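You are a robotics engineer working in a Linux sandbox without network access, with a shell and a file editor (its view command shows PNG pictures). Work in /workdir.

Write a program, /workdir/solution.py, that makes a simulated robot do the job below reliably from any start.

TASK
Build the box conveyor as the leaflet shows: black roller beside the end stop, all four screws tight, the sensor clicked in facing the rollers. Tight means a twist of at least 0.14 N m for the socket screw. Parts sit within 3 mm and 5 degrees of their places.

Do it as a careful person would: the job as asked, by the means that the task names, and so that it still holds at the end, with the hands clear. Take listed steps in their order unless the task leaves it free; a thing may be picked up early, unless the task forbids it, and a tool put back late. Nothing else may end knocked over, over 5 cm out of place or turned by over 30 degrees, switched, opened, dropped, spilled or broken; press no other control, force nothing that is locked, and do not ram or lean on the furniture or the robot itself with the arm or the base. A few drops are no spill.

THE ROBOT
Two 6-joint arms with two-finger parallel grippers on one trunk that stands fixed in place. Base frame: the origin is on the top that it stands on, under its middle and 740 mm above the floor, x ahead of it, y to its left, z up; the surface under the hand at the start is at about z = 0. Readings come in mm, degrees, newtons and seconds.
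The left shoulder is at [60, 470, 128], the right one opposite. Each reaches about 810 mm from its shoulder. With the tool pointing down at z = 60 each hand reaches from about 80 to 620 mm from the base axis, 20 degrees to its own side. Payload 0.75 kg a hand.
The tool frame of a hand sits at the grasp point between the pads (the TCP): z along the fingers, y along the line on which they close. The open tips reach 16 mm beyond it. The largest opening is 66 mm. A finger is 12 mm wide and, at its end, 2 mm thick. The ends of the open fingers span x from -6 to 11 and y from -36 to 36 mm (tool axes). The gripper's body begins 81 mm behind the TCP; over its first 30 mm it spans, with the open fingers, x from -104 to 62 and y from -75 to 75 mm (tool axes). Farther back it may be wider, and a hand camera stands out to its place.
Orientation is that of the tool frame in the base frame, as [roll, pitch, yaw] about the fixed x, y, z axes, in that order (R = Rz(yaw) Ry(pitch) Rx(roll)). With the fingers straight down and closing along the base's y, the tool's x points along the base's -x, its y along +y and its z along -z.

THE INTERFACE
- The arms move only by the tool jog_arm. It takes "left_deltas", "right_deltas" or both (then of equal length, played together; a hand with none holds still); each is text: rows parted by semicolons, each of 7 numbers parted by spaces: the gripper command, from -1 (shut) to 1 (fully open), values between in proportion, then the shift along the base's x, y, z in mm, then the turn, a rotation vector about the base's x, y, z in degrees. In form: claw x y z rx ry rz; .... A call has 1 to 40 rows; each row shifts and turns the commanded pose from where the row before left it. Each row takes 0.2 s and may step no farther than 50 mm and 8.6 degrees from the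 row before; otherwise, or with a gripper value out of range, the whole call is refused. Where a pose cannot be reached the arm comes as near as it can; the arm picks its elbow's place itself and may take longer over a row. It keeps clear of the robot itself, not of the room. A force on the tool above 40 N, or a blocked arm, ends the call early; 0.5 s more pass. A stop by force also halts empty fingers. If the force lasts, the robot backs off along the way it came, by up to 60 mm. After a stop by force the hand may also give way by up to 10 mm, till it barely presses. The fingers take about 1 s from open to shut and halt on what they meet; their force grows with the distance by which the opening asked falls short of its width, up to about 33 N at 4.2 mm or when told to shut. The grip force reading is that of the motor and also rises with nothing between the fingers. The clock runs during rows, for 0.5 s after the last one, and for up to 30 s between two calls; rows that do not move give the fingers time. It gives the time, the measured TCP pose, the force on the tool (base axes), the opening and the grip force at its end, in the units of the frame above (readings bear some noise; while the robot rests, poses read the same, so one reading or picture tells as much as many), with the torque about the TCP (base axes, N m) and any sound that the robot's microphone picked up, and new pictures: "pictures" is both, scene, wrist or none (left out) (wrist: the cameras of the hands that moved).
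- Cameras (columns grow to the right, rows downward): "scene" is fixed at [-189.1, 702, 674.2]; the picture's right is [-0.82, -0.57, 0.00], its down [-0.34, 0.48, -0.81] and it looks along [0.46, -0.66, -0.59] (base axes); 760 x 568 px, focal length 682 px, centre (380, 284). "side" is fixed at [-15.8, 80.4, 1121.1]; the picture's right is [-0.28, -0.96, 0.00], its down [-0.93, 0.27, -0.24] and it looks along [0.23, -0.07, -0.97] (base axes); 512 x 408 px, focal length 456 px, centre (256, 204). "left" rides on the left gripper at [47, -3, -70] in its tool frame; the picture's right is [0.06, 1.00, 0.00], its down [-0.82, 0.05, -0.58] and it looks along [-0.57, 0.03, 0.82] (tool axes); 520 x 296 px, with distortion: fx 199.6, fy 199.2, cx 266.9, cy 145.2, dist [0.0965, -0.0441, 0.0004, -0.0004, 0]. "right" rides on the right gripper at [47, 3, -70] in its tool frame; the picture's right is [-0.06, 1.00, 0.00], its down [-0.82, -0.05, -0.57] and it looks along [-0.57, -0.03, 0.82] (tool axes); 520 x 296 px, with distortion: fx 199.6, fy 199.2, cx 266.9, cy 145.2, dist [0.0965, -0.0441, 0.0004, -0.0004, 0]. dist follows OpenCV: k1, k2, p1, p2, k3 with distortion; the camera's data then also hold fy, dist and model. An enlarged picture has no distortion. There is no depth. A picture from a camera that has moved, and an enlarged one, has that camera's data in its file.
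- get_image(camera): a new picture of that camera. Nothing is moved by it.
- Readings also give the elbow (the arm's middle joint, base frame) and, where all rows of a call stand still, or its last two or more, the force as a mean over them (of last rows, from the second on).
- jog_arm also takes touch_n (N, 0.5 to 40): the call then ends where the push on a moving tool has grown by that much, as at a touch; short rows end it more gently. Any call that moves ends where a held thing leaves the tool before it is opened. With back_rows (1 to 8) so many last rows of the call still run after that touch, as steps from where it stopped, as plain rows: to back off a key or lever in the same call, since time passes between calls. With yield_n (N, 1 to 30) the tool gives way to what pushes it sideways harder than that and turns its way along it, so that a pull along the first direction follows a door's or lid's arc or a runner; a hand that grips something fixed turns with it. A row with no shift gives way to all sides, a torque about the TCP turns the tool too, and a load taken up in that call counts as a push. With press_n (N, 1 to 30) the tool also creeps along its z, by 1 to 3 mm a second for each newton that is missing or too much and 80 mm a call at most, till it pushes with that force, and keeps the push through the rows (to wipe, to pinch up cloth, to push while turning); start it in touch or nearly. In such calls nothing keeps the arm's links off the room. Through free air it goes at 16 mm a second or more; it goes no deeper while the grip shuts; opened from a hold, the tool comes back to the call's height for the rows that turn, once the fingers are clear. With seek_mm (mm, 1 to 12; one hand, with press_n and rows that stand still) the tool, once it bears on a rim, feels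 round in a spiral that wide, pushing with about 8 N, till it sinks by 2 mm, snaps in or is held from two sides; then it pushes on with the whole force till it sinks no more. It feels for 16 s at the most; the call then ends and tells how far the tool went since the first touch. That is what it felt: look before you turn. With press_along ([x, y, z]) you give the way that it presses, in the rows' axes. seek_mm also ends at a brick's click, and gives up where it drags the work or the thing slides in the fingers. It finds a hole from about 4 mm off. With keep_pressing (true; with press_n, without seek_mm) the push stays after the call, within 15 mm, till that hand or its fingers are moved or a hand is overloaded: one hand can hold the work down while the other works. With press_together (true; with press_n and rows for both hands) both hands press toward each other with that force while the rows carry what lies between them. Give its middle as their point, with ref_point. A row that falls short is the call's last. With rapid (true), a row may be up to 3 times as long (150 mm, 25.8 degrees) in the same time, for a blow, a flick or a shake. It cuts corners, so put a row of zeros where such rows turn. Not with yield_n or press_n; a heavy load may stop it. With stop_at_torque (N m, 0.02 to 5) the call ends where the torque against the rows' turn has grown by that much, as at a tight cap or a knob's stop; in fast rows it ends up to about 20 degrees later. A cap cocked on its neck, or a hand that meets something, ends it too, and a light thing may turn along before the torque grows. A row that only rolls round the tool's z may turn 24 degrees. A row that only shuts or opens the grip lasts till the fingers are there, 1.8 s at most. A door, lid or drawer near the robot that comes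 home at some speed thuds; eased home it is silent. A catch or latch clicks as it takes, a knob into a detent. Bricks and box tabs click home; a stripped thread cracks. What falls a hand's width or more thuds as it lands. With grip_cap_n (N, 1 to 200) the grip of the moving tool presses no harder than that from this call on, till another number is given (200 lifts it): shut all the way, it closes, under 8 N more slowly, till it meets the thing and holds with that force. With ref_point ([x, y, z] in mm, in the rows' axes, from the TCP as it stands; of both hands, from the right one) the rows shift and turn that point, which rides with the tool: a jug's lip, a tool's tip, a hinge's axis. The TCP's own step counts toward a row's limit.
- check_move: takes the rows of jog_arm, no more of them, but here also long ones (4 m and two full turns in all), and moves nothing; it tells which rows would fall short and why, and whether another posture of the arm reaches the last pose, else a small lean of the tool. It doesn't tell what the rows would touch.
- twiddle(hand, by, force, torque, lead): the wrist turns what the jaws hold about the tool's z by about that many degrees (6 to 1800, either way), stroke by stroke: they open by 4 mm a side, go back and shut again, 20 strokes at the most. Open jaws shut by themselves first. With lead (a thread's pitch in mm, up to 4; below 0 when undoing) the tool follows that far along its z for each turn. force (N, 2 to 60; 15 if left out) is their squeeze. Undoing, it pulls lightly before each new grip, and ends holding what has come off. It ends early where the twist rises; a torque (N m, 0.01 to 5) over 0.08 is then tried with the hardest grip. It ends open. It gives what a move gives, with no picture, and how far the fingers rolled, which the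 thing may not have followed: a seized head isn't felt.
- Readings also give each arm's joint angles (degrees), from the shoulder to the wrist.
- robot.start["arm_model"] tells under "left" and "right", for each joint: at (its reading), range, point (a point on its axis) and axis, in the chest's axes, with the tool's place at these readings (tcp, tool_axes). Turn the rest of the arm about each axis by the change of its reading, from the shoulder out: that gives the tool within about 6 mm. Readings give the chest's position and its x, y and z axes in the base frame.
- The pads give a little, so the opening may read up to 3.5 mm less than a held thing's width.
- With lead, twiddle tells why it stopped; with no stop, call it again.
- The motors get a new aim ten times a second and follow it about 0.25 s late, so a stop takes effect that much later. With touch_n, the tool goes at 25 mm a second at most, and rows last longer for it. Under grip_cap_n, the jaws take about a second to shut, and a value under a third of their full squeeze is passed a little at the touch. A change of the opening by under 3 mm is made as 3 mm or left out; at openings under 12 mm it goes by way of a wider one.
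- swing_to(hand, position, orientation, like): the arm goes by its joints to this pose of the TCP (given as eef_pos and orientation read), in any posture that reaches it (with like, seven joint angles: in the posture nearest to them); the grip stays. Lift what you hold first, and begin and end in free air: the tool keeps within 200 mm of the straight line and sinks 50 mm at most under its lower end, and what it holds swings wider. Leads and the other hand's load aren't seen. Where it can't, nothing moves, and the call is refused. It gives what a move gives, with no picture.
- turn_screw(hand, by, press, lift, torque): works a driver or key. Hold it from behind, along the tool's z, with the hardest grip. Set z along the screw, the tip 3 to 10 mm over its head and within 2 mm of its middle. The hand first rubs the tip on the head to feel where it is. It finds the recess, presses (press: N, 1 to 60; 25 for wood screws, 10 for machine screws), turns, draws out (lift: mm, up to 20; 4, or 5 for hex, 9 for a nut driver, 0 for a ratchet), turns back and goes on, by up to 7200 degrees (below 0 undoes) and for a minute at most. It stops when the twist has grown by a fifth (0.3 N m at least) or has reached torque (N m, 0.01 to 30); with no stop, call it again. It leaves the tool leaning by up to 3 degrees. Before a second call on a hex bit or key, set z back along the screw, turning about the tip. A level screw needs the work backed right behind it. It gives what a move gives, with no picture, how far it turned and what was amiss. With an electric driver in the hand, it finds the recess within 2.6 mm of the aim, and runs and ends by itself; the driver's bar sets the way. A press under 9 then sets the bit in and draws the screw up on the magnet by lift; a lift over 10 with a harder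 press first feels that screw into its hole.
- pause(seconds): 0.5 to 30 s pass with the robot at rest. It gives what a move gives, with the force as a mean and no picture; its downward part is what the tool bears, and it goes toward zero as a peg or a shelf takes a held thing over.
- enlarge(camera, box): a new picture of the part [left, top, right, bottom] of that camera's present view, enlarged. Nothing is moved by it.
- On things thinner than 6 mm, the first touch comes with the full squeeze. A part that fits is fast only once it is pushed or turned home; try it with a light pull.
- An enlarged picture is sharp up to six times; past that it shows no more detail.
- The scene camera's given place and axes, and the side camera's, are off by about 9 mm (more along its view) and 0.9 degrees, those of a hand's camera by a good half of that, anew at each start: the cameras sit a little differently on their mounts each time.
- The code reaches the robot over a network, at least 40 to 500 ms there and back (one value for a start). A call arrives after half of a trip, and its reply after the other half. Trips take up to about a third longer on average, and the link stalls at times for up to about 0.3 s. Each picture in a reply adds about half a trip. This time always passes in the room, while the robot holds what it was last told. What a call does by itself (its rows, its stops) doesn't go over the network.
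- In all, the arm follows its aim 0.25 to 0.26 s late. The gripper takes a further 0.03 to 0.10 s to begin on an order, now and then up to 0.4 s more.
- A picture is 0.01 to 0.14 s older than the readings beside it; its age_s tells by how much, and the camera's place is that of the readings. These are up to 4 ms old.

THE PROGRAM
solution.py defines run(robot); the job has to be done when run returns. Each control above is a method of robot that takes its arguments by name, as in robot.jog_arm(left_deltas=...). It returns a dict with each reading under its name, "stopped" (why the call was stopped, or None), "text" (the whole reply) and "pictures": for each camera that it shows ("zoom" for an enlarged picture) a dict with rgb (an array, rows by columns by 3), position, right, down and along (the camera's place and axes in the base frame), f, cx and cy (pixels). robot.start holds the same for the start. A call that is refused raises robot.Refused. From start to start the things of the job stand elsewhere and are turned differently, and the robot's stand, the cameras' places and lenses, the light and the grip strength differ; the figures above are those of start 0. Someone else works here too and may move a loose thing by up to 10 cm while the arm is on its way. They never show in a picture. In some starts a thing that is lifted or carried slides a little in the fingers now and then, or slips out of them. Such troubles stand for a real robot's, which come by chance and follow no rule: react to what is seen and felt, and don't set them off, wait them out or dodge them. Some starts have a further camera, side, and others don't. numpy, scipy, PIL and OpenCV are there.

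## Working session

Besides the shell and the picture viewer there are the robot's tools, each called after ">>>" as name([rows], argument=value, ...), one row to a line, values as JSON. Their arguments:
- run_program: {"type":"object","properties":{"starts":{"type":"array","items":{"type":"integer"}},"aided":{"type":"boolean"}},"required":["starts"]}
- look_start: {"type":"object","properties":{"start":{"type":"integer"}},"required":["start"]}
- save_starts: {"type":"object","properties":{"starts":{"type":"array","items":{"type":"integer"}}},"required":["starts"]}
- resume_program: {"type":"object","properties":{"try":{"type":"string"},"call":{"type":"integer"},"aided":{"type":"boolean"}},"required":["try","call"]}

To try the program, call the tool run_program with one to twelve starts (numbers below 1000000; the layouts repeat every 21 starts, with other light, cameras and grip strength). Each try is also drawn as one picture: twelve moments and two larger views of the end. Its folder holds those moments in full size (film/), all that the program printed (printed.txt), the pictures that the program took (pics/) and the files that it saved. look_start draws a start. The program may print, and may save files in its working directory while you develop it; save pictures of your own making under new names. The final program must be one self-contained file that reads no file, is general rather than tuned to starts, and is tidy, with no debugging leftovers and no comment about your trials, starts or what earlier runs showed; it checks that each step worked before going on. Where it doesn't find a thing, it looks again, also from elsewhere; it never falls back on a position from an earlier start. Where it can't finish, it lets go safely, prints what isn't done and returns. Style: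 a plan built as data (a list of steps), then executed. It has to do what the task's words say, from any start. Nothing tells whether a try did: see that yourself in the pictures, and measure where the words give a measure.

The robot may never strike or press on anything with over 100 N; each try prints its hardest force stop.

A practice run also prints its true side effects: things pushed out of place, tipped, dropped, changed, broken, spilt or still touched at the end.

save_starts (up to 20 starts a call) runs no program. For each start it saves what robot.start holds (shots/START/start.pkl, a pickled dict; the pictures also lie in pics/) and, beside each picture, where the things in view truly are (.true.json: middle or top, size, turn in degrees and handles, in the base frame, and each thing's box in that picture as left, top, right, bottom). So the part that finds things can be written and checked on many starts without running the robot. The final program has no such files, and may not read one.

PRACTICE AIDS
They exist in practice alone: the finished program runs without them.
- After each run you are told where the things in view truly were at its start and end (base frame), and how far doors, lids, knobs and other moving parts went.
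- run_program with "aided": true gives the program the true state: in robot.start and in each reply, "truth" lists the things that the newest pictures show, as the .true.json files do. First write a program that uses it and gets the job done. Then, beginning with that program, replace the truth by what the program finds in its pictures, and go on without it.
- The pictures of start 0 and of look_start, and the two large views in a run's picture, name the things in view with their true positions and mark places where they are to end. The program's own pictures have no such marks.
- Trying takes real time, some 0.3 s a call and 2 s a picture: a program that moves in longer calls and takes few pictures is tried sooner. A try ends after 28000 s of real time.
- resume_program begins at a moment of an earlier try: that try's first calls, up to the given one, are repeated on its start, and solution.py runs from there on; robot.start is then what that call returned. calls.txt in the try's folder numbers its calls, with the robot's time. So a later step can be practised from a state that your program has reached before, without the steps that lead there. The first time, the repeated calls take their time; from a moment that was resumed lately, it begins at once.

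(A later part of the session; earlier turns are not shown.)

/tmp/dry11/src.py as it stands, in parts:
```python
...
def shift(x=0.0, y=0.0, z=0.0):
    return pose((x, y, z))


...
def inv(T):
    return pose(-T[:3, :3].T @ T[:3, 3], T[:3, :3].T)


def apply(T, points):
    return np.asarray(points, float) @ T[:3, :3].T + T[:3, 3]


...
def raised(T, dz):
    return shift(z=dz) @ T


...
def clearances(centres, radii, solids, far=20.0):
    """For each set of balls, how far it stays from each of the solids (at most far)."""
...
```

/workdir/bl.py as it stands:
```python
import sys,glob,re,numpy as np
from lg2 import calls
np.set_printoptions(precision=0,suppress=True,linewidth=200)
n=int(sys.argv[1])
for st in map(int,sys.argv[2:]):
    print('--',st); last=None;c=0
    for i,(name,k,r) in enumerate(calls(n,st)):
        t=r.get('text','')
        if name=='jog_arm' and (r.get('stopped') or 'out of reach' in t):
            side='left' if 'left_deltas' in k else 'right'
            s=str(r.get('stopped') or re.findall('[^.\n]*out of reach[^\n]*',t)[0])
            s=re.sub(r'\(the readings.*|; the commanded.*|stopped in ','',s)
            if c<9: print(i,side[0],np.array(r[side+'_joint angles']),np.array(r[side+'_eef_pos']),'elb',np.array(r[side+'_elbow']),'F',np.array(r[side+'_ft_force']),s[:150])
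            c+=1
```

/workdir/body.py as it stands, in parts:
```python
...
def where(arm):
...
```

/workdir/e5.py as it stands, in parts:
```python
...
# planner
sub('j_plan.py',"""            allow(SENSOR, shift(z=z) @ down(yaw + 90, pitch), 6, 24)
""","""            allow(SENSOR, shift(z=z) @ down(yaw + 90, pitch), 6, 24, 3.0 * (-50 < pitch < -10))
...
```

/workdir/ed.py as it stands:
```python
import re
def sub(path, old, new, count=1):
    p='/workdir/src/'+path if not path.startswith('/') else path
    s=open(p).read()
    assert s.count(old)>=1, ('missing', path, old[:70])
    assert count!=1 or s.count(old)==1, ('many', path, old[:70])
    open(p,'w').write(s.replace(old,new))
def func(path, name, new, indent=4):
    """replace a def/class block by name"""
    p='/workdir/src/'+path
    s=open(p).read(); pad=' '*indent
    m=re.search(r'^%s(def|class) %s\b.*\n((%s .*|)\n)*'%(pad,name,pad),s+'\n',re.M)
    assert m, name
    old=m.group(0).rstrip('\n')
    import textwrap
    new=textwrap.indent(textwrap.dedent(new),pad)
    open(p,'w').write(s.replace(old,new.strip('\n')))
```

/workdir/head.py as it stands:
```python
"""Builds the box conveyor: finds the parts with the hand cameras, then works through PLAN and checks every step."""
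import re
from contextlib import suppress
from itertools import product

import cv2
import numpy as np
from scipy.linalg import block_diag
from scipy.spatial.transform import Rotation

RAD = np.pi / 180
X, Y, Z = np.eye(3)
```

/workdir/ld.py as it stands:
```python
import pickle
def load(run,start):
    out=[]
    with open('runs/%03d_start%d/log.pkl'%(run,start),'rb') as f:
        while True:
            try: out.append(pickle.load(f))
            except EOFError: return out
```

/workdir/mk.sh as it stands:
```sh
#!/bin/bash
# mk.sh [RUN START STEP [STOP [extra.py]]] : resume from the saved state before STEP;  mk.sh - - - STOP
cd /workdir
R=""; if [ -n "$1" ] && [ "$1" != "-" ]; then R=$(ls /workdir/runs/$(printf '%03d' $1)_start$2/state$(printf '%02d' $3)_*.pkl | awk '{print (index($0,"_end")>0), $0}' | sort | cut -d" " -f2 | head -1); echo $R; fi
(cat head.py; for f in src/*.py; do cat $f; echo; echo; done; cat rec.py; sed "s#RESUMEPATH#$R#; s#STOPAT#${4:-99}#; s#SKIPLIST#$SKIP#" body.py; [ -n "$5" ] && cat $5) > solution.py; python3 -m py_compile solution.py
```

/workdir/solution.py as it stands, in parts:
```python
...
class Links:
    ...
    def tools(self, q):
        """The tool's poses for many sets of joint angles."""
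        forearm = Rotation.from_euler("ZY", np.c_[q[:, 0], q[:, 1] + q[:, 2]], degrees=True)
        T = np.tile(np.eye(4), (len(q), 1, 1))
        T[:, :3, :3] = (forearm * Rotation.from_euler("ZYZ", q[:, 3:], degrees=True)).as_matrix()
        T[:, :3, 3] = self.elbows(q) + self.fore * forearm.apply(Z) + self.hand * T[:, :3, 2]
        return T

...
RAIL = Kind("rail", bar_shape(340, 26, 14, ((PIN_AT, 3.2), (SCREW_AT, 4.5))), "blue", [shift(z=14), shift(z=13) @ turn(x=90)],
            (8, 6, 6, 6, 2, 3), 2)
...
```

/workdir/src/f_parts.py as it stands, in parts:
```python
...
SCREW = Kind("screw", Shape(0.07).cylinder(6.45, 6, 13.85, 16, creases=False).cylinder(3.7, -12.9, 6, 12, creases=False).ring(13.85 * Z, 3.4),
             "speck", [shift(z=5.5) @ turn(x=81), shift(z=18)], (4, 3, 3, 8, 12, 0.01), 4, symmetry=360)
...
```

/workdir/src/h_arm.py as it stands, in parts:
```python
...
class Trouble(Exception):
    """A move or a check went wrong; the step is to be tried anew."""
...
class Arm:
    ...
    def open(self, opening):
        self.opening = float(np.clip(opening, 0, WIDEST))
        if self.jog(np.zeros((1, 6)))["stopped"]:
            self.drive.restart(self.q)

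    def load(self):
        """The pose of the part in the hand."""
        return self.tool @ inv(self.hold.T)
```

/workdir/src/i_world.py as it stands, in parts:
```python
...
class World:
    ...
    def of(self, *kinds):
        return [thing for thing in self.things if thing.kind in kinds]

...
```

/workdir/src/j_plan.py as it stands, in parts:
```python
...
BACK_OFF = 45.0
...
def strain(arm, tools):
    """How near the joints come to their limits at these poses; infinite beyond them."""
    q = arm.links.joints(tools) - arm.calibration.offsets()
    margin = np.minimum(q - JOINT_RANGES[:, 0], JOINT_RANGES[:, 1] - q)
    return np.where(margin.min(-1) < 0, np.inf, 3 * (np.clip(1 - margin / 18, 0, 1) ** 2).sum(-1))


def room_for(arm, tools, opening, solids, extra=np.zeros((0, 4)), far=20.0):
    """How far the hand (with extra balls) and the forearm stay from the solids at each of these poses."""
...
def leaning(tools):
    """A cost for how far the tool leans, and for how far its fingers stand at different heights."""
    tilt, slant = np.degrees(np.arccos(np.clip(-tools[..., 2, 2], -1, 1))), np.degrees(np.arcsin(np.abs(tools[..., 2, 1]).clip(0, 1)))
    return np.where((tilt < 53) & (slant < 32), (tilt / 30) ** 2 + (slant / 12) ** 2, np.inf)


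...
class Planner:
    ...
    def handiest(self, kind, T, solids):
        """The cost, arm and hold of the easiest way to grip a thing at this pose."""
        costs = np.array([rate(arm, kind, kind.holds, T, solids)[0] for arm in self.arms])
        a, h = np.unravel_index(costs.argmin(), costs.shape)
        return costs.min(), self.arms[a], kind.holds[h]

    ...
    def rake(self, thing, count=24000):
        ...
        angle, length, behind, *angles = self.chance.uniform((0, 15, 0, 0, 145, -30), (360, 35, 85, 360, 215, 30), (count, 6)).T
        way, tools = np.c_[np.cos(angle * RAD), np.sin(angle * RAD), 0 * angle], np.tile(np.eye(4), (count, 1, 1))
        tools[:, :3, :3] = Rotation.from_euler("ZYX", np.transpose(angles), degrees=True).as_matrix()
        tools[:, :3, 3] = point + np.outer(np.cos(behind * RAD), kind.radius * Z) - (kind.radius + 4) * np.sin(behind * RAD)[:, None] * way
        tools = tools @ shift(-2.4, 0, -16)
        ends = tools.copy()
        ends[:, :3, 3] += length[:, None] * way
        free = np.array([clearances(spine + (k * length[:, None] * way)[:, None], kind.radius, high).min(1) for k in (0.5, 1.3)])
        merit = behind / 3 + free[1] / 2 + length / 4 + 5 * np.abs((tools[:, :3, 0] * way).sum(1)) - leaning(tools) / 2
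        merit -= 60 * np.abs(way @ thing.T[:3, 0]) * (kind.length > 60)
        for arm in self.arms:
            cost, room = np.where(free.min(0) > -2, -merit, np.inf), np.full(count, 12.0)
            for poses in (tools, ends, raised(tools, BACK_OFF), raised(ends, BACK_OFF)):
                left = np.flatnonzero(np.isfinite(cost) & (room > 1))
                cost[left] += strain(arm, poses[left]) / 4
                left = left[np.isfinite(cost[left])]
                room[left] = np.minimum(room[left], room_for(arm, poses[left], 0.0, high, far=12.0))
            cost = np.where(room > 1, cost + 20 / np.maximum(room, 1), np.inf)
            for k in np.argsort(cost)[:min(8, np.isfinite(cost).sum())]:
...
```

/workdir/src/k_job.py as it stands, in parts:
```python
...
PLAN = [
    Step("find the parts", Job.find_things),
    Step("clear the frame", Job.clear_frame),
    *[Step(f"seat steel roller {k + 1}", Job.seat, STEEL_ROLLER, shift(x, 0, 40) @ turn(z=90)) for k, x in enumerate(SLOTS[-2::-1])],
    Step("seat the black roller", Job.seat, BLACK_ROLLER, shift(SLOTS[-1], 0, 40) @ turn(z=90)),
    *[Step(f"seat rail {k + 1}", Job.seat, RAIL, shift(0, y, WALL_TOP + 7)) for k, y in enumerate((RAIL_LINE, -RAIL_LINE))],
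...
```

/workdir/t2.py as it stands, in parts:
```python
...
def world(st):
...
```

```bash
cd /workdir; sed -n '1,/STEP 20/p' runs/045_start73/notes.txt | cut -c1-220 | head -120
```

```text
0 1243s STEP 19 seat the end stop
1 1244s    open r 66.00 gap 65.9
2 1250s    move l tool 298.5 409.6 226.1 miss -1.5 -0.4 1.1 F 12 -4 4 
3 1253s    move r tool 454.4 -240.9 95.7 miss -0.1 -1.7 -1.3 F -13 -8 0 
5 1253s   confirm True end stop 453.8 -239.6 16.4 err -1.2 0.4 0.4 fits end:0.87/558/1.0
6 1254s    open r 0 gap 0.0
7 1259s    move r tool 453.4 -239.1 88.9 miss -2.3 0.1 -4.1 F -10 -6 -0 
8 1260s    move r tool 454.3 -239.1 59.2 miss -1.4 0.1 -0.8 F 1 3 5 
9 1262s    move r tool 456.4 -239.7 59.6 miss 0.7 -0.5 -0.4 F 1 1 -7 
10 1263s    move r tool 457.1 -239.9 49.5 miss 1.4 -0.7 4.5 F 5 4 14 
11 1265s    move r tool 427.0 -245.8 46.1 miss 0.6 -0.2 1.5 F 14 8 -2 
12 1267s    move r tool 426.4 -245.3 96.7 miss -0.6 0.5 0.6 F 2 1 -9 
13 1268s    open r 66.00 gap 65.5
14 1270s    move r tool 360.7 -148.4 211.9 miss 0.4 -0.9 -3.1 F -12 -14 -7 
16 1277s    move r tool 342.1 -143.8 214.1 miss 0.4 -0.0 -1.0 F -4 -6 0 
17 1277s   search end stop 2 ['447 -242 10']
17 1277s  plan right end stop 447.1 -241.7 10.0 cost 103 tilt 45 hold -23 0 39 -42 -101 -101 open 47 spot 345 -237 50
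18 1281s    open r 47 gap 46.4
19 1285s    move r tool 463.1 -316.0 51.6 miss 0.1 -0.6 -1.7 F 2 1 6 
21 1285s   confirm True end stop 443.2 -236.7 10.7 err -2.8 4.3 0.7 fits end:0.82/203/1.0
22 1287s    move r tool 455.1 -296.6 37.2 miss 0.2 -1.8 -1.2 F 17 1 -5 
24 1287s   confirm True end stop 443.6 -238.6 10.7 err -2.4 2.4 0.7 fits end:0.87/215/0.9
25 1288s    move r tool 453.2 -286.9 27.7 miss -0.3 0.0 -0.4 F 1 -1 5 
26 1289s    move r tool 452.6 -281.6 22.0 miss 0.2 -0.3 -0.4 F 2 -0 6 
27 1290s    open r 0 gap 31.6
28 1292s    move r tool 451.0 -280.2 64.9 miss -1.0 0.1 -1.6 F -1 0 -9 
30 1292s   measure True tool 451.2 -280.2 64.8 hold -22.1 -0.1 37.2 -41.5 -100.7 -101.0 err -2.3 1.8 1.1 S 302.2 -154.6 q 36 89 45 69 -119 end:0.89/106/0.8 fra:0.84/66/1.0
31 1300s    move r tool 341.6 -247.3 138.6 miss 0.1 -0.3 1.8 F 14 3 -2 
33 1300s   measure True tool 342.1 -248.2 138.2 hold -22.5 0.3 36.9 -41.5 -100.7 -100.9 err -1.4 0.2 0.2 S 302.3 -154.4 q 1 120 51 44 89 end:0.88/108/0.7 fra:0.86/261/1.0
34 1301s    move r tool 341.8 -248.4 100.8 miss 0.6 -2.1 0.9 F 1 -2 7 
35 1302s    move r tool 342.6 -245.3 92.0 miss 1.2 1.2 2.9 F -1 -3 11 
37 1304s    open r 47 gap 46.8
38 1306s    move r tool 338.2 -260.0 109.2 miss 0.0 0.5 1.1 F 12 6 -4 
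39 1306s    move r tool 333.6 -274.8 124.0 miss -0.5 0.7 -1.0 F 11 6 -4 
41 1306s   confirm True end stop 345.4 -235.0 50.0 err -0.6 1.0 -0.0 fits end:0.88/217/1.0
41 1306s  plan right end stop 345.4 -235.0 50.0 cost 26 tilt 45 hold -23 0 39 -0 -135 -0 open 35 spot 358 -268 16
42 1310s    open r 35 gap 34.7
44 1322s    move r tool 303.6 -224.5 123.7 miss 0.7 -0.7 -1.4 F 0 2 6 
46 1322s   confirm True end stop 345.7 -234.1 50.0 err -0.3 1.9 0.0 fits end:0.81/336/1.0
47 1324s    move r tool 318.2 -226.9 108.6 miss -0.9 0.2 -1.0 F -1 2 6 
49 1324s   confirm True end stop 346.0 -234.1 50.0 err 0.0 1.9 -0.0 fits end:0.83/352/1.0
50 1326s    move r tool 329.6 -229.7 99.1 miss 0.2 -0.0 -0.2 F -2 -2 5 
51 1326s    move r tool 334.5 -231.2 94.5 miss -0.3 -0.1 0.9 F -1 1 6 
52 1327s    open r 0 gap 19.1
53 1329s    move r tool 334.2 -230.3 138.1 miss -0.9 0.6 -0.4 F 0 1 -9 
55 1329s   measure True tool 334.0 -230.7 137.8 hold -22.9 0.5 38.8 0.3 -134.9 0.1 err -0.4 1.0 0.2 S 302.3 -154.4 q 10 111 -55 61 -75 end:0.86/142/1.0 fra:0.83/69/1.0
56 1336s    move r tool 361.9 -312.7 71.0 miss 1.1 -1.5 -1.2 F 2 -0 6 
58 1336s   measure True tool 362.5 -312.8 71.0 hold -23.0 -0.7 39.2 0.5 -135.4 -0.4 err -1.3 2.2 1.4 S 302.3 -154.3 q 18 115 50 60 -124 end:0.87/148/1.0 fra:0.82/28/1.0
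59 1337s    move r tool 359.1 -311.2 35.4 miss -0.9 0.4 -0.3 F 2 -1 6 
60 1338s    move r tool 360.1 -310.1 28.4 miss 0.1 1.4 3.5 F -6 -2 14 
62 1340s    open r 35 gap 35.1
63 1341s    move r tool 360.9 -325.2 43.4 miss -0.1 0.5 -1.0 F -0 1 -10 
64 1342s    move r tool 361.8 -340.9 58.7 miss -0.2 -0.0 -0.7 F -0 1 -10 
66 1342s   confirm True end stop 357.4 -266.0 16.3 err -1.6 2.0 0.3 fits end:0.83/335/1.0
66 1342s  plan right end stop 357.4 -266.0 16.3 cost 2 tilt 1 hold 2 0 16 -0 -180 -0 open 35 spot False
67 1343s    open r 35 gap 35.1
68 1347s    move r tool 356.4 -264.5 77.5 miss -0.4 -0.3 0.2 F 1 0 6 
70 1347s   confirm True end stop 358.3 -267.4 16.2 err -0.7 0.6 0.2 fits end:0.88/350/0.8
71 1348s    move r tool 358.6 -265.0 55.4 miss 0.7 0.5 0.7 F 1 2 6 
73 1348s   confirm True end stop 358.4 -267.2 16.2 err -0.6 0.8 0.2 fits end:0.88/373/0.7
74 1350s    move r tool 358.2 -265.5 40.2 miss 0.1 -0.3 0.0 F 1 1 6 
75 1351s    move r tool 357.7 -265.9 32.3 miss -0.4 -0.6 0.1 F 1 1 6 
76 1352s    open r 0 gap 19.1
77 1354s    move r tool 357.2 -265.7 75.1 miss -0.0 0.5 -0.9 F 2 1 -9 
78 1359s    move r seat -0.7 -0.7 38.1 ends -0.0 -0.0 -0.4 miss -0.6 0.7 -1.0 F 1 1 6 
81 1359s   measure True seat -0.6 -0.8 37.6 ends 0.2 -0.0 -0.6 hold 1.1 -0.1 15.2 0.4 -179.7 -0.3 err -0.6 1.4 -0.5 S 302.3 -154.3 q 23 87 -3 70 53 end:0.88/484/0.9 fra:0.81/58/1.0
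82 1360s    move r seat -0.1 -0.1 20.6 ends 0.1 -0.0 -0.2 miss -0.0 0.1 -0.5 F -0 1 5 
85 1360s   measure True seat -0.3 0.6 20.1 ends 0.0 -0.0 0.5 hold 0.4 0.1 15.6 -0.3 179.3 0.1 err -0.2 1.1 -1.0 S 302.3 -154.3 q 24 89 -4 67 53 end:0.85/474/0.9 fra:0.82/43/1.0
86 1362s    move r seat 0.1 0.3 18.4 ends -0.2 -0.0 0.2 miss 0.2 -0.1 -0.5 F -8 -10 -2 
87 1363s    move r seat 0.2 0.6 10.5 ends 0.1 -0.0 0.0 miss 0.5 -0.2 0.5 F 1 2 6 
88 1364s    move r seat -0.0 0.5 -1.4 ends 0.1 -0.0 0.2 miss 0.5 0.0 2.7 F 4 3 15 
91 1364s   measure True seat 0.1 0.2 -1.1 ends 0.1 -0.0 0.4 hold 0.8 -0.1 15.3 -0.3 179.0 0.2 err -0.5 0.6 -1.2 S 302.3 -154.3 q 26 91 -3 63 52 end:0.86/424/1.0 fra:0.78/53/1.0
92 1366s    open r 35 gap 35.1
93 1367s    move r tool 302.3 -154.3 89.4 miss -0.9 0.3 -0.5 F 2 2 -9 
94 1368s    move r tool 302.1 -154.2 111.8 miss -0.5 0.0 -0.1 F 1 2 -9 
96 1368s   home True fra:0.78/53/1.0 end:0.88/360/0.9 end:0.49/392/0.8 end:0.55/387/0.8 end:0.68/385/0.8
```

```bash
cd /workdir; cat > e1.py <<'EOF'
from ed import *
sub('j_plan.py', '''        merit = behind / 3 + free[1] / 2 + length / 4 + 5 * np.abs((tools[:, :3, 0] * way).sum(1)) - leaning(tools) / 2
        merit -= 60 * np.abs(way @ thing.T[:3, 0]) * (kind.length > 60)
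''', '''        merit = free[1] / 2 + length / 4 + 5 * np.abs((tools[:, :3, 0] * way).sum(1)) - leaning(tools) / 2
        merit += -behind if kind is RAIL else behind / 3  # a rail on its edge is tipped over by dragging its top
        merit -= 60 * np.abs(way @ thing.T[:3, 0]) * (kind.length > 60)
''')
EOF
PYTHONPATH=. python3 e1.py; ./mk.sh 40 42 10 11; sed -i 's/state10_370.pkl/state10_529_end.pkl/' solution.py; grep -n 'RESUME =' solution.py
```

```text
/workdir/runs/040_start42/state10_370.pkl
2213:RESUME = '/workdir/runs/040_start42/state10_529_end.pkl'
```

>>> resume_program(try="040_start42", call=529, aided=true)

```text
start 42: the program ran to its end; ended at 1269 s after 179 calls; force stops 1, the hardest at 40 N; side effects: none; picture: runs/046_start42/film.png
truly, at the start (base frame, mm): steel roller middle [296.0, 390.0, 14.0], turned 140.0 degrees; steel roller middle [126.0, 277.0, 22.0], turned -57.0 degrees; steel roller middle [152.0, 236.0, 22.0], turned -57.0 degrees; steel roller middle [178.0, 196.0, 22.0], turned -57.0 degrees; steel roller middle [430.0, 322.0, 18.0], turned -44.0 degrees; steel roller middle [426.0, 233.0, 22.0], turned -91.0 degrees; brake roller middle [426.0, 185.0, 22.0], turned -91.0 degrees; guide rail middle [253.0, -51.0, 13.0], turned -86.0 degrees; guide rail middle [423.0, -235.0, 17.0], turned 97.0 degrees; end stop middle [352.0, -367.0, 16.0], turned -165.0 degrees; socket screw middle [107.0, -245.0, 5.0], turned -143.0 degrees; socket screw middle [242.0, -274.0, 5.0], turned -145.0 degrees; socket screw middle [258.0, -453.0, 18.0], turned -94.0 degrees; socket screw middle [255.0, -491.0, 18.0], turned -94.0 degrees; box sensor middle [395.0, -466.0, 11.0], turned -73.0 degrees; rail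 rest middle [414.0, -91.0, 6.0], turned -93.0 degrees
truly, at the end (base frame, mm): steel roller middle [253.0, -115.0, 40.0], turned -90.0 degrees; steel roller middle [253.0, 35.0, 40.0], turned -90.0 degrees; steel roller middle [253.0, 85.0, 40.0], turned -90.0 degrees; steel roller middle [252.0, -65.0, 40.0], turned -90.0 degrees; steel roller middle [254.0, -165.0, 40.0], turned -90.0 degrees; steel roller middle [253.0, -15.0, 40.0], turned 90.0 degrees; brake roller middle [254.0, -215.0, 40.0], turned 90.0 degrees; guide rail middle [43.0, -19.0, 13.0], turned -90.0 degrees; guide rail middle [322.0, -65.0, 57.0], turned -90.0 degrees; end stop middle [352.0, -367.0, 16.0], turned -165.0 degrees; socket screw middle [107.0, -245.0, 5.0], turned -143.0 degrees; socket screw middle [242.0, -274.0, 5.0], turned -145.0 degrees; socket screw middle [258.0, -453.0, 18.0], turned -94.0 degrees; socket screw middle [255.0, -491.0, 18.0], turned -94.0 degrees; box sensor middle [395.0, -466.0, 11.0], turned -73.0 degrees; hex driver middle [253.0, -533.0, 65.0], turned -94.0 degrees
390FAIL
```

```bash
cd /workdir; cat runs/046_start42/notes.txt | cut -c1-220 | head -120
```

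```text
0 879s STEP 10 seat rail 2
1 880s    open r 66.00 gap 66.0
2 882s    move r tool 69.0 -34.4 84.5 miss -0.5 -0.2 0.8 F 1 3 6 
3 882s   confirm True rail 41.0 -17.7 13.0 err -2.0 1.3 0.0 fits rai:0.89/42/1.0
3 882s  aside 259.0 -452.9 1.4 False
3 882s !! seat rail 2: no hand can get at the rail
4 885s    move r tool 69.3 -36.1 132.0 miss 0.3 -1.7 2.5 F -2 -1 -10 
5 886s    open r 66.00 gap 66.0
6 888s    move r tool 72.6 -17.7 82.8 miss -1.3 0.1 -0.9 F -4 -14 -0 
7 888s   confirm True rail 41.1 -17.7 13.0 err -1.9 1.3 -0.0 fits rai:0.87/175/1.0
7 888s  aside 259.0 -452.9 1.4 False
7 888s !! seat rail 2: no hand can get at the rail
8 891s    move r tool 73.0 -17.1 128.5 miss 0.4 0.6 0.7 F -0 -2 -9 
9 893s    open r 66.00 gap 66.0
10 895s    move r tool 72.3 -25.4 83.0 miss -0.6 0.9 -0.7 F 1 4 6 
11 895s   confirm True rail 40.9 -17.9 13.0 err -2.1 1.1 -0.0 fits rai:0.88/112/1.0
11 895s  aside 259.0 -452.9 1.4 False
11 895s !! seat rail 2: no hand can get at the rail
12 898s    move r tool 73.1 -25.7 128.0 miss 0.9 -0.3 0.0 F 0 -1 -10 
13 899s    open l 66.00 gap 65.7
14 904s    move r tool 297.1 -409.4 226.7 miss -2.8 0.6 1.7 F 12 5 5 
15 909s    move l tool 69.1 -24.8 83.8 miss -3.6 1.6 0.2 F -2 21 -0 
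16 909s   confirm True rail 41.6 -17.9 13.0 err -1.4 1.1 0.0 fits rai:0.88/144/1.0
16 909s  aside 259.0 -452.9 1.4 False
16 909s !! seat rail 2: no hand can get at the rail
17 912s    move l tool 69.7 -23.8 128.9 miss 0.6 1.1 0.1 F -0 2 -8 
18 913s    open r 66.00 gap 66.0
19 918s    move l tool 298.1 411.9 226.9 miss -1.9 2.1 2.0 F 11 -4 7 
20 923s    move r tool 66.6 -40.7 83.3 miss 1.7 0.5 -0.4 F -1 -15 0 
21 923s   confirm True rail 41.0 -17.8 13.0 err -2.0 1.2 0.0 fits rai:0.88/42/1.0
21 923s  aside 259.0 -452.9 1.4 False
21 923s !! seat rail 2: no hand can get at the rail
22 926s    move r tool 66.3 -39.4 129.8 miss -0.3 1.3 1.5 F -0 -1 -10 
23 927s    open r 66.00 gap 66.0
24 933s    move r tool 74.7 -17.3 84.5 miss 0.7 0.6 0.8 F 1 4 6 
25 933s   confirm True rail 41.1 -17.5 13.0 err -1.9 1.5 -0.0 fits rai:0.88/172/1.0
25 933s  aside 259.0 -452.9 1.4 False
25 933s !! seat rail 2: no hand can get at the rail
26 936s    move r tool 74.9 -17.3 129.8 miss 0.3 0.0 0.3 F -1 -2 -11 
27 937s    open r 66.00 gap 66.0
28 939s    move r tool 68.4 -34.2 83.9 miss -1.2 -0.2 0.3 F 5 18 -2 
29 939s   confirm True rail 41.1 -17.5 13.0 err -1.9 1.5 -0.0 fits rai:0.89/43/1.0
29 939s  aside 259.0 -452.9 1.4 False
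29 939s !! seat rail 2: no hand can get at the rail
30 942s    move r tool 68.1 -34.8 129.8 miss -0.4 -0.6 0.9 F 1 -1 -10 
31 943s    open l 66.00 gap 65.7
32 948s    move r tool 295.8 -410.0 225.4 miss -4.1 -0.1 0.5 F 12 6 5 
33 953s    move l tool 73.7 -19.8 84.8 miss 1.0 6.3 1.2 F -2 21 -1 
34 953s   confirm True rail 41.4 -17.6 13.0 err -1.6 1.4 -0.0 fits rai:0.88/143/1.0
34 953s  aside 259.0 -452.9 1.4 False
34 953s !! seat rail 2: no hand can get at the rail
35 956s    move l tool 73.5 -16.0 130.3 miss -0.0 3.9 0.6 F -1 2 -8 
36 957s    open r 66.00 gap 66.0
37 962s    move l tool 300.4 406.5 228.8 miss 0.4 -3.6 3.8 F 10 -5 6 
38 966s    move r tool 71.8 -23.6 80.7 miss -1.5 2.6 -3.0 F -1 -15 1 
39 966s   confirm True rail 41.1 -17.8 13.0 err -1.9 1.2 -0.0 fits rai:0.88/115/1.0
39 966s  aside 259.0 -452.9 1.4 False
39 966s !! seat rail 2: no hand can get at the rail
40 969s    move r tool 71.7 -24.6 125.4 miss -0.2 -1.0 -0.3 F -0 -2 -9 
41 970s    open l 66.00 gap 65.7
42 975s    move r tool 298.6 -411.4 223.6 miss -1.4 -1.5 -1.4 F 11 5 5 
43 980s    move l tool 73.6 -21.6 85.2 miss -0.6 -4.0 1.5 F -1 20 -0 
44 980s   confirm True rail 41.5 -17.9 12.9 err -1.5 1.1 -0.1 fits rai:0.88/180/1.0
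44 980s  aside 259.0 -452.9 1.4 False
44 980s !! seat rail 2: no hand can get at the rail
45 983s    move l tool 74.3 -24.5 130.1 miss 0.6 -2.9 0.0 F 0 1 -8 
46 984s    open r 66.00 gap 66.0
47 989s    move l tool 295.7 409.3 224.7 miss -4.3 -0.6 -0.3 F 11 -4 6 
48 994s    move r tool 63.4 -42.2 84.7 miss -1.4 -1.0 1.1 F -1 -13 2 
49 994s   confirm True rail 41.0 -17.8 12.9 err -2.0 1.2 -0.1 fits rai:0.88/47/1.0
49 994s  aside 259.0 -452.9 1.4 False
49 994s !! seat rail 2: no hand can get at the rail
50 996s    move r tool 64.1 -42.1 132.0 miss 0.7 0.1 2.4 F 0 -1 -10 
51 998s    open l 66.00 gap 65.7
52 1002s    move r tool 300.4 -411.9 224.9 miss 0.3 -2.0 -0.1 F 12 5 4 
53 1008s    move l tool 73.7 -17.9 83.5 miss -0.3 -0.0 -0.0 F -3 19 -1 
54 1008s   confirm True rail 41.6 -17.8 12.9 err -1.4 1.2 -0.1 fits rai:0.88/183/1.0
54 1008s  aside 259.0 -452.9 1.4 False
54 1008s !! seat rail 2: no hand can get at the rail
55 1010s    move l tool 72.6 -17.2 130.7 miss -1.0 0.7 2.1 F -0 1 -8 
56 1012s    open r 66.00 gap 66.0
57 1016s    move l tool 296.7 409.5 223.9 miss -3.3 -0.4 -1.1 F 10 -4 5 
58 1021s    move r tool 58.0 -48.4 80.0 miss -0.2 -2.1 -3.6 F 1 1 7 
59 1021s   confirm True rail 41.2 -17.5 12.9 err -1.8 1.5 -0.1 fits rai:0.88/91/1.0
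59 1021s  aside 259.0 -452.9 1.4 False
59 1021s !! seat rail 2: no hand can get at the rail
60 1024s    move r tool 57.1 -47.7 126.0 miss -1.1 0.7 0.9 F 1 -2 -10 
61 1025s    open r 66.00 gap 66.0
62 1029s    move r tool 69.4 -33.1 83.9 miss -0.3 0.9 0.3 F -4 -16 -3 
63 1029s   confirm True rail 41.2 -17.5 12.9 err -1.8 1.5 -0.1 fits rai:0.89/43/1.0
63 1029s  aside 259.0 -452.9 1.4 False
63 1029s !! seat rail 2: no hand can get at the rail
64 1031s    move r tool 70.2 -34.1 128.8 miss 0.8 -1.0 -0.0 F 0 -1 -9 
65 1032s    open r 66.00 gap 66.0
66 1034s    move r tool 72.5 -27.3 81.7 miss -0.5 -1.3 -1.9 F -4 -17 -2 
67 1034s   confirm True rail 41.0 -17.5 12.9 err -2.0 1.5 -0.1 fits rai:0.88/113/1.0
67 1034s  aside 259.0 -452.9 1.4 False
67 1034s !! seat rail 2: no hand can get at the rail
68 1037s    move r tool 72.4 -27.6 127.8 miss -0.1 -0.3 1.0 F -1 -0 -10 
69 1038s    open r 66.00 gap 66.0
70 1040s    move r tool 72.7 -25.7 79.4 miss -0.3 0.3 -4.1 F 1 4 7 
71 1040s   confirm True rail 41.3 -17.6 12.8 err -1.7 1.4 -0.2 fits rai:0.88/112/1.0
71 1040s  aside 259.0 -452.9 1.4 False
71 1040s !! seat rail 2: no hand can get at the rail
72 1042s    move r tool 73.4 -24.4 121.1 miss 0.6 1.3 -3.4 F 0 -1 -9 
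73 1044s    open r 66.00 gap 66.0
74 1046s    move r tool 68.5 -34.4 84.6 miss -1.2 -0.3 1.1 F 5 18 -2 
75 1046s   confirm True rail 41.1 -17.6 12.8 err -1.9 1.4 -0.2 fits rai:0.89/44/1.0
75 1046s  aside 259.0 -452.9 1.4 False
75 1046s !! seat rail 2: no hand can get at the rail
76 1048s    move r tool 68.7 -34.6 129.1 miss 0.1 -0.3 -0.5 F -1 -1 -10 
77 1049s    open l 66.00 gap 65.7
78 1054s    move r tool 296.5 -411.7 224.4 miss -3.4 -1.8 -0.5 F 12 4 5 
79 1059s    move l tool 73.8 -28.3 81.3 miss 0.8 -2.2 -2.3 F -3 23 -2 
80 1059s   confirm True rail 41.4 -17.7 12.9 err -1.6 1.3 -0.1 fits rai:0.88/143/1.0
80 1059s  aside 259.0 -452.9 1.4 False
80 1059s !! seat rail 2: no hand can get at the rail
81 1062s    move l tool 73.7 -29.0 125.7 miss -0.2 -0.7 -0.6 F 1 3 -8 
82 1063s    open r 66.00 gap 66.0
83 1068s    move l tool 299.4 409.8 223.8 miss -0.6 -0.2 -1.1 F 12 -5 7 
```

```bash
cd /workdir; python3 bl.py 46 42; cat > e1.py <<'EOF'
from ed import *
func('j_plan.py', 'rake', '''
def rake(self, thing, count=24000):
    """The best arm, pose of its shut fingers behind or on a thing (in the thing's axes), and shift by which to sweep it."""
    kind, solids, options = thing.kind, self.world.solids([thing]), []
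    spine = apply(thing.T, kind.spine)
    point = spine[-1] if kind is SCREW else spine.mean(0)
    high = [solid for solid in solids if solid[1][:, 2].max() > point[2]]
    angle, length, behind, along, *angles = self.chance.uniform((0, 15, 0, -90, 0, 145, -30), (360, 35, 85, 90, 360, 215, 30), (count, 7)).T
    way, tools = np.c_[np.cos(angle * RAD), np.sin(angle * RAD), 0 * angle], np.tile(np.eye(4), (count, 1, 1))
    tools[:, :3, :3] = Rotation.from_euler("ZYX", np.transpose(angles), degrees=True).as_matrix()
    tools[:, :3, 3] = point + np.outer(np.cos(behind * RAD), kind.radius * Z) - (kind.radius + 4) * np.sin(behind * RAD)[:, None] * way
    tools[:, :3, 3] += np.outer(along * (kind is RAIL), thing.T[:3, 0])
    tools = tools @ shift(-2.4, 0, -16)
    ends = tools.copy()
    ends[:, :3, 3] += length[:, None] * way
    now, *free = [clearances(spine + (k * length[:, None] * way)[:, None], kind.radius, high).min(1) for k in (0, 0.5, 1.3)]
    merit = free[1] / 2 + length / 4 + 5 * np.abs((tools[:, :3, 0] * way).sum(1)) - leaning(tools) / 2
    merit += -behind if kind is RAIL else behind / 3  # a rail on its edge is tipped over by dragging its top
    merit -= 60 * np.abs(way @ thing.T[:3, 0]) * (kind.length > 60)
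    for arm in self.arms:
        cost, room = np.where(np.min(free, 0) > np.minimum(now, -2), -merit, np.inf), np.full(count, 12.0)
        for poses in (tools, ends, raised(tools, BACK_OFF), raised(ends, BACK_OFF)):
            left = np.flatnonzero(np.isfinite(cost) & (room > 1))
            cost[left] += strain(arm, poses[left]) / 4
            left = left[np.isfinite(cost[left])]
            room[left] = np.minimum(room[left], room_for(arm, poses[left], 0.0, high, far=12.0))
        cost = np.where(room > 1, cost + 20 / np.maximum(room, 1), np.inf)
        for k in np.argsort(cost)[:min(8, np.isfinite(cost).sum())]:
            sweep = ends[k] @ inv(tools[k])
            options.append((cost[k] + min(self.handiest(kind, sweep @ thing.T, solids)[0], 45) / 2, arm, inv(thing.T) @ tools[k], sweep))
    if not options:
        raise Trouble(f"no hand can get at the {kind.name}")
    return min(options, key=lambda option: option[0])[1:]
''')
EOF
PYTHONPATH=. python3 e1.py; cat > t1.py <<'EOF'
from dev import *
import resource
class U(pickle.Unpickler):
    def persistent_load(s,n): return PLAN[int(n[4:])] if n.startswith('PLAN') else globals().get(n)
job=U(open('runs/040_start42/state10_529_end.pkl','rb')).load()[1]
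t=job.world.of(RAIL)[0]
t0=time.time(); arm,hold,sweep=job.planner.rake(t); print(arm.side,(t.T@hold), sweep[:3,3], time.time()-t0, resource.getrusage(0).ru_maxrss/1e3)
EOF
python3 t1.py
```

```text
-- 42
right [[ -0.48  -0.87  -0.12  44.42]
 [ -0.88   0.47   0.09 -79.42]
 [ -0.02   0.15  -0.99  41.9 ]
 [  0.     0.     0.     1.  ]] [30.4   1.52 -0.  ] 0.9663209915161133 269.868
```

```bash
cd /workdir; python3 - <<'EOF'
from ld import load
for n,(name,k,r) in enumerate(load(40,42)):
    if r.get('stopped'): print(n,r['stopped'])
EOF
./mk.sh 40 42 10 11; sed -i 's/state10_370.pkl/state10_529_end.pkl/' solution.py
```

```text
384 stopped in row 6 (right hand): the force on the tool passed its limit at 40 N (the readings are from after the stop); the commanded pose is now the measured one
386 stopped in row 5 (right hand): the held thing left the tool; the commanded pose is now the measured one
/workdir/runs/040_start42/state10_370.pkl
```

>>> resume_program(try="040_start42", call=529, aided=true)

```text
start 42: the program ran to its end; ended at 992 s after 77 calls; force stops 0; side effects: none; picture: runs/047_start42/film.png
truly, at the start (base frame, mm): steel roller middle [296.0, 390.0, 14.0], turned 140.0 degrees; steel roller middle [126.0, 277.0, 22.0], turned -57.0 degrees; steel roller middle [152.0, 236.0, 22.0], turned -57.0 degrees; steel roller middle [178.0, 196.0, 22.0], turned -57.0 degrees; steel roller middle [430.0, 322.0, 18.0], turned -44.0 degrees; steel roller middle [426.0, 233.0, 22.0], turned -91.0 degrees; brake roller middle [426.0, 185.0, 22.0], turned -91.0 degrees; guide rail middle [253.0, -51.0, 13.0], turned -86.0 degrees; guide rail middle [423.0, -235.0, 17.0], turned 97.0 degrees; end stop middle [352.0, -367.0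, 16.0], turned -165.0 degrees; socket screw middle [107.0, -245.0, 5.0], turned -143.0 degrees; socket screw middle [242.0, -274.0, 5.0], turned -145.0 degrees; socket screw middle [258.0, -453.0, 18.0], turned -94.0 degrees; socket screw middle [255.0, -491.0, 18.0], turned -94.0 degrees; box sensor middle [395.0, -466.0, 11.0], turned -73.0 degrees; rail rest middle [414.0, -91.0, 6.0], turned -93.0 degrees
truly, at the end (base frame, mm): steel roller middle [253.0, -115.0, 40.0], turned -90.0 degrees; steel roller middle [253.0, 35.0, 40.0], turned -90.0 degrees; steel roller middle [253.0, 85.0, 40.0], turned -90.0 degrees; steel roller middle [252.0, -65.0, 40.0], turned -90.0 degrees; steel roller middle [254.0, -165.0, 40.0], turned -90.0 degrees; steel roller middle [253.0, -15.0, 40.0], turned 90.0 degrees; brake roller middle [254.0, -215.0, 40.0], turned 90.0 degrees; guide rail middle [184.0, -65.0, 57.0], turned -90.0 degrees; guide rail middle [322.0, -65.0, 57.0], turned -90.0 degrees; end stop middle [352.0, -367.0, 16.0], turned -165.0 degrees; socket screw middle [107.0, -245.0, 5.0], turned -143.0 degrees; socket screw middle [258.0, -453.0, 18.0], turned -94.0 degrees; socket screw middle [255.0, -491.0, 18.0], turned -94.0 degrees; box sensor middle [395.0, -466.0, 11.0], turned -73.0 degrees; rail rest middle [414.0, -91.0, 6.0], turned -93.0 degrees; roller rest middle [426.0, 233.0, 14.0], turned -90.0 degrees
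112
```

```bash
cd /workdir; cat runs/047_start42/notes.txt | cut -c1-220 | head -70
```

```text
0 879s STEP 10 seat rail 2
1 880s    open r 66.00 gap 66.0
2 882s    move r tool 69.3 -34.5 84.1 miss -0.2 -0.3 0.4 F -0 1 5 
3 882s   confirm True rail 40.8 -17.7 13.0 err -2.2 1.3 0.0 fits rai:0.89/41/1.0
3 882s  aside 259.0 -452.9 1.4 False
3 882s  rake right 40.8 -17.7 13.0 way 34.2 1.1 truth [43.0, -19.0, 13.0, 90]
4 885s    open r 0 gap 0.0
5 889s    move r tool 36.8 -97.7 89.2 miss -1.5 1.2 2.6 F -3 17 -0 
6 890s    move r tool 35.6 -98.0 57.8 miss -2.7 1.0 1.2 F -0 2 8 
7 891s    move r tool 38.8 -99.1 55.1 miss 0.3 -0.1 -1.4 F -2 3 7 
8 892s    move r tool 35.8 -97.2 59.2 miss -2.5 1.8 2.7 F -0 -1 -12 
9 893s    move r tool 39.2 -97.3 57.3 miss 0.9 1.7 0.8 F -1 3 7 
10 895s    move r tool 39.1 -98.2 41.7 miss 0.6 0.9 4.3 F -1 1 19 
11 898s    move r tool 65.6 -94.5 42.6 miss -7.3 3.4 5.1 F -7 2 10 
12 899s    move r tool 72.3 -98.6 87.9 miss -0.4 -0.6 1.4 F 0 -2 -11 
13 900s    open l 66.00 gap 65.7
14 904s    move r tool 301.2 -410.1 225.3 miss 1.3 -0.1 0.4 F 1 1 -10 
15 909s    move l tool 89.7 -24.1 83.1 miss 0.0 1.7 -0.5 F -4 24 -3 
16 909s   confirm True rail 56.7 -14.2 12.9 err -2.3 -0.2 -0.1 fits rai:0.86/142/1.0
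17 912s    open r 66.00 gap 66.0
18 917s    move l tool 299.2 411.3 225.5 miss -0.8 1.4 0.5 F 11 -5 8 
19 922s    move r tool 86.4 -31.2 85.3 miss 1.1 -0.5 1.7 F -3 -15 -1 
20 922s   confirm True rail 56.4 -14.2 12.9 err -2.6 -0.2 -0.1 fits rai:0.88/69/1.0
20 922s  aside 259.0 -452.9 1.4 False
20 922s  rake right 56.4 -14.2 12.9 way 31.8 2.0 truth [59.0, -14.0, 13.0, 90]
21 925s    open r 0 gap 0.0
22 927s    move r tool 72.9 -86.8 85.3 miss 0.5 -1.2 0.6 F 3 18 -3 
23 929s    move r tool 72.2 -85.4 55.2 miss -0.2 0.2 0.4 F 1 4 7 
24 930s    move r tool 72.3 -85.4 41.3 miss -0.0 0.2 5.5 F 1 4 18 
25 933s    move r tool 104.3 -85.3 35.5 miss 0.1 -1.8 -0.2 F -4 -17 0 
26 935s    move r tool 104.6 -85.3 84.1 miss 0.3 -1.8 -0.7 F 0 -2 -9 
27 937s    open r 66.00 gap 66.0
28 939s    move r tool 101.3 2.0 83.6 miss 0.5 -1.3 0.0 F -4 -26 -3 
29 939s   confirm True rail 76.4 -11.4 7.0 err -1.6 1.6 -0.0 fits rai:0.88/180/1.0
29 939s  plan right rail 76.4 -11.4 7.0 cost 18 tilt 29 hold 8 0 21 0 156 0 open 41 spot False
30 942s    open r 41 gap 41.1
31 948s    move r tool 99.6 -45.0 61.4 miss 2.7 -1.1 -0.2 F -4 -15 -0 
32 948s   confirm True rail 76.1 -11.3 7.0 err -1.9 1.7 -0.0 fits rai:0.84/245/1.0
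33 950s    move r tool 92.1 -36.7 41.8 miss 2.5 -1.2 -0.1 F -3 -14 3 
34 950s   confirm True rail 76.1 -11.6 6.9 err -1.9 1.4 -0.1 fits rai:0.86/245/1.0
35 952s    move r tool 86.1 -30.9 28.5 miss 1.0 -0.6 -0.7 F -3 -14 4 
36 953s    move r tool 82.8 -25.8 22.4 miss 0.1 1.5 0.1 F -2 -13 4 
37 954s    open r 0 gap 27.0
38 956s    move r tool 81.1 -24.9 63.9 miss -1.3 -0.9 -3.6 F -2 -1 -15 
39 959s    move r seat 1.9 2.6 29.6 ends -0.0 -1.0 0.3 miss 2.5 -1.9 -0.8 F 1 2 5 
42 959s   measure True seat 1.9 3.4 26.0 ends -0.0 -2.7 2.3 hold 4.0 0.8 23.6 -0.1 155.0 -3.3 err -1.9 1.3 -1.9 S 182.7 -62.8 q 13 105 10 41 149 rai:0.86/316/1.0 fra:0.84/60/1.0
43 960s    move r seat 2.1 2.1 12.7 ends -0.0 -0.6 1.1 miss 2.2 -2.0 0.3 F 0 3 5 
46 960s   measure True seat 2.4 1.6 13.0 ends -0.0 -1.0 -0.5 hold 3.8 0.2 23.2 -0.2 155.5 -3.8 err -1.7 0.8 -1.9 S 182.7 -62.8 q 15 106 15 40 144 rai:0.85/313/1.0 fra:0.84/40/1.0
47 962s    move r seat -1.0 0.3 10.2 ends -0.0 -0.1 -0.2 miss 0.2 1.0 -1.4 F -6 -15 -5 
48 964s    move r seat -0.6 -1.2 11.0 ends -0.0 0.7 0.6 miss -1.0 0.7 -0.5 F -0 -0 -14 
49 965s    move r seat -0.3 0.5 11.1 ends -0.0 0.2 0.0 miss 0.5 0.3 0.8 F 7 17 -4 
50 966s    move r seat -3.2 1.8 7.2 ends -0.0 -0.4 -3.6 miss 1.4 2.8 5.5 F -1 0 11 
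51 970s    move r seat 0.6 -0.8 3.8 ends -0.0 0.3 -0.2 miss -0.7 -0.6 2.5 F -8 -22 1 
52 971s    move r seat -0.1 -0.1 2.5 ends -0.0 -0.4 -1.0 miss -0.1 -0.0 6.3 F -3 -9 22 
55 971s   measure True seat 0.1 0.3 6.5 ends -0.0 0.2 -0.1 hold 5.3 0.5 19.5 -0.4 155.3 -1.5 err -1.0 1.1 -0.5 S 182.7 -62.8 q 16 106 16 38 143 rai:0.88/303/1.0 fra:0.81/8/1.0
56 973s    move r seat 0.8 2.3 16.2 ends -0.0 0.4 -0.2 miss 2.2 -0.9 -2.4 F 1 -1 -14 
57 975s    move r seat 1.3 0.2 31.8 ends -0.0 0.8 -0.0 miss 0.3 -1.3 1.3 F 1 1 -14 
60 975s   measure True seat 1.1 0.1 32.1 ends -0.0 1.3 1.6 hold 5.5 0.2 19.4 -0.3 154.7 -0.9 err -1.2 2.1 -0.8 S 182.7 -62.8 q 13 105 12 41 147 rai:0.88/307/1.0 fra:0.85/60/1.0
61 977s    move r seat 1.8 -1.4 12.5 ends -0.0 0.4 0.8 miss -1.3 -1.7 0.1 F 2 2 6 
64 977s   measure True seat 1.9 -1.6 12.3 ends -0.0 0.5 0.3 hold 5.2 0.2 19.4 -0.2 154.8 -1.1 err -1.9 2.3 -0.6 S 182.7 -62.8 q 15 107 13 37 146 rai:0.87/307/1.0 fra:0.86/82/1.0
65 979s    move r seat -0.5 -0.6 11.1 ends -0.0 0.1 0.1 miss -0.6 0.5 -0.3 F -7 -13 -3 
66 980s    move r seat -0.6 0.4 12.5 ends -0.0 1.0 -0.3 miss 0.5 0.5 0.9 F 0 5 -11 
67 981s    move r seat 0.2 0.7 10.5 ends -0.0 -0.1 0.1 miss 0.7 -0.2 0.3 F 2 2 5 
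68 982s    move r seat -0.5 0.2 6.7 ends -0.0 0.2 -1.0 miss 0.3 0.4 5.2 F 1 -4 18 
69 986s    move r seat -0.1 0.2 -0.2 ends -0.0 -0.5 -0.6 miss 0.0 0.1 -1.6 F -6 -16 -4 
70 987s    move r seat -0.2 0.2 -0.9 ends -0.0 0.1 -0.9 miss 0.2 0.1 3.0 F -0 -8 16 
73 987s   measure True seat -0.1 0.1 -0.9 ends -0.0 -0.1 -0.1 hold 5.1 0.1 19.3 -0.2 154.5 -1.3 err -1.2 2.3 -0.8 S 182.7 -62.8 q 17 108 14 34 144 rai:0.87/303/1.0 fra:0.88/118/1.0
74 989s    open r 41 gap 40.8
75 990s    move r tool 184.8 -83.3 91.1 miss 0.9 1.1 3.1 F 5 13 -5 
76 992s    move r tool 186.5 -93.4 113.2 miss 1.6 -0.1 1.9 F -1 0 -11 
```

```bash
cd /workdir; ./mk.sh
```

```text
(no output)
```

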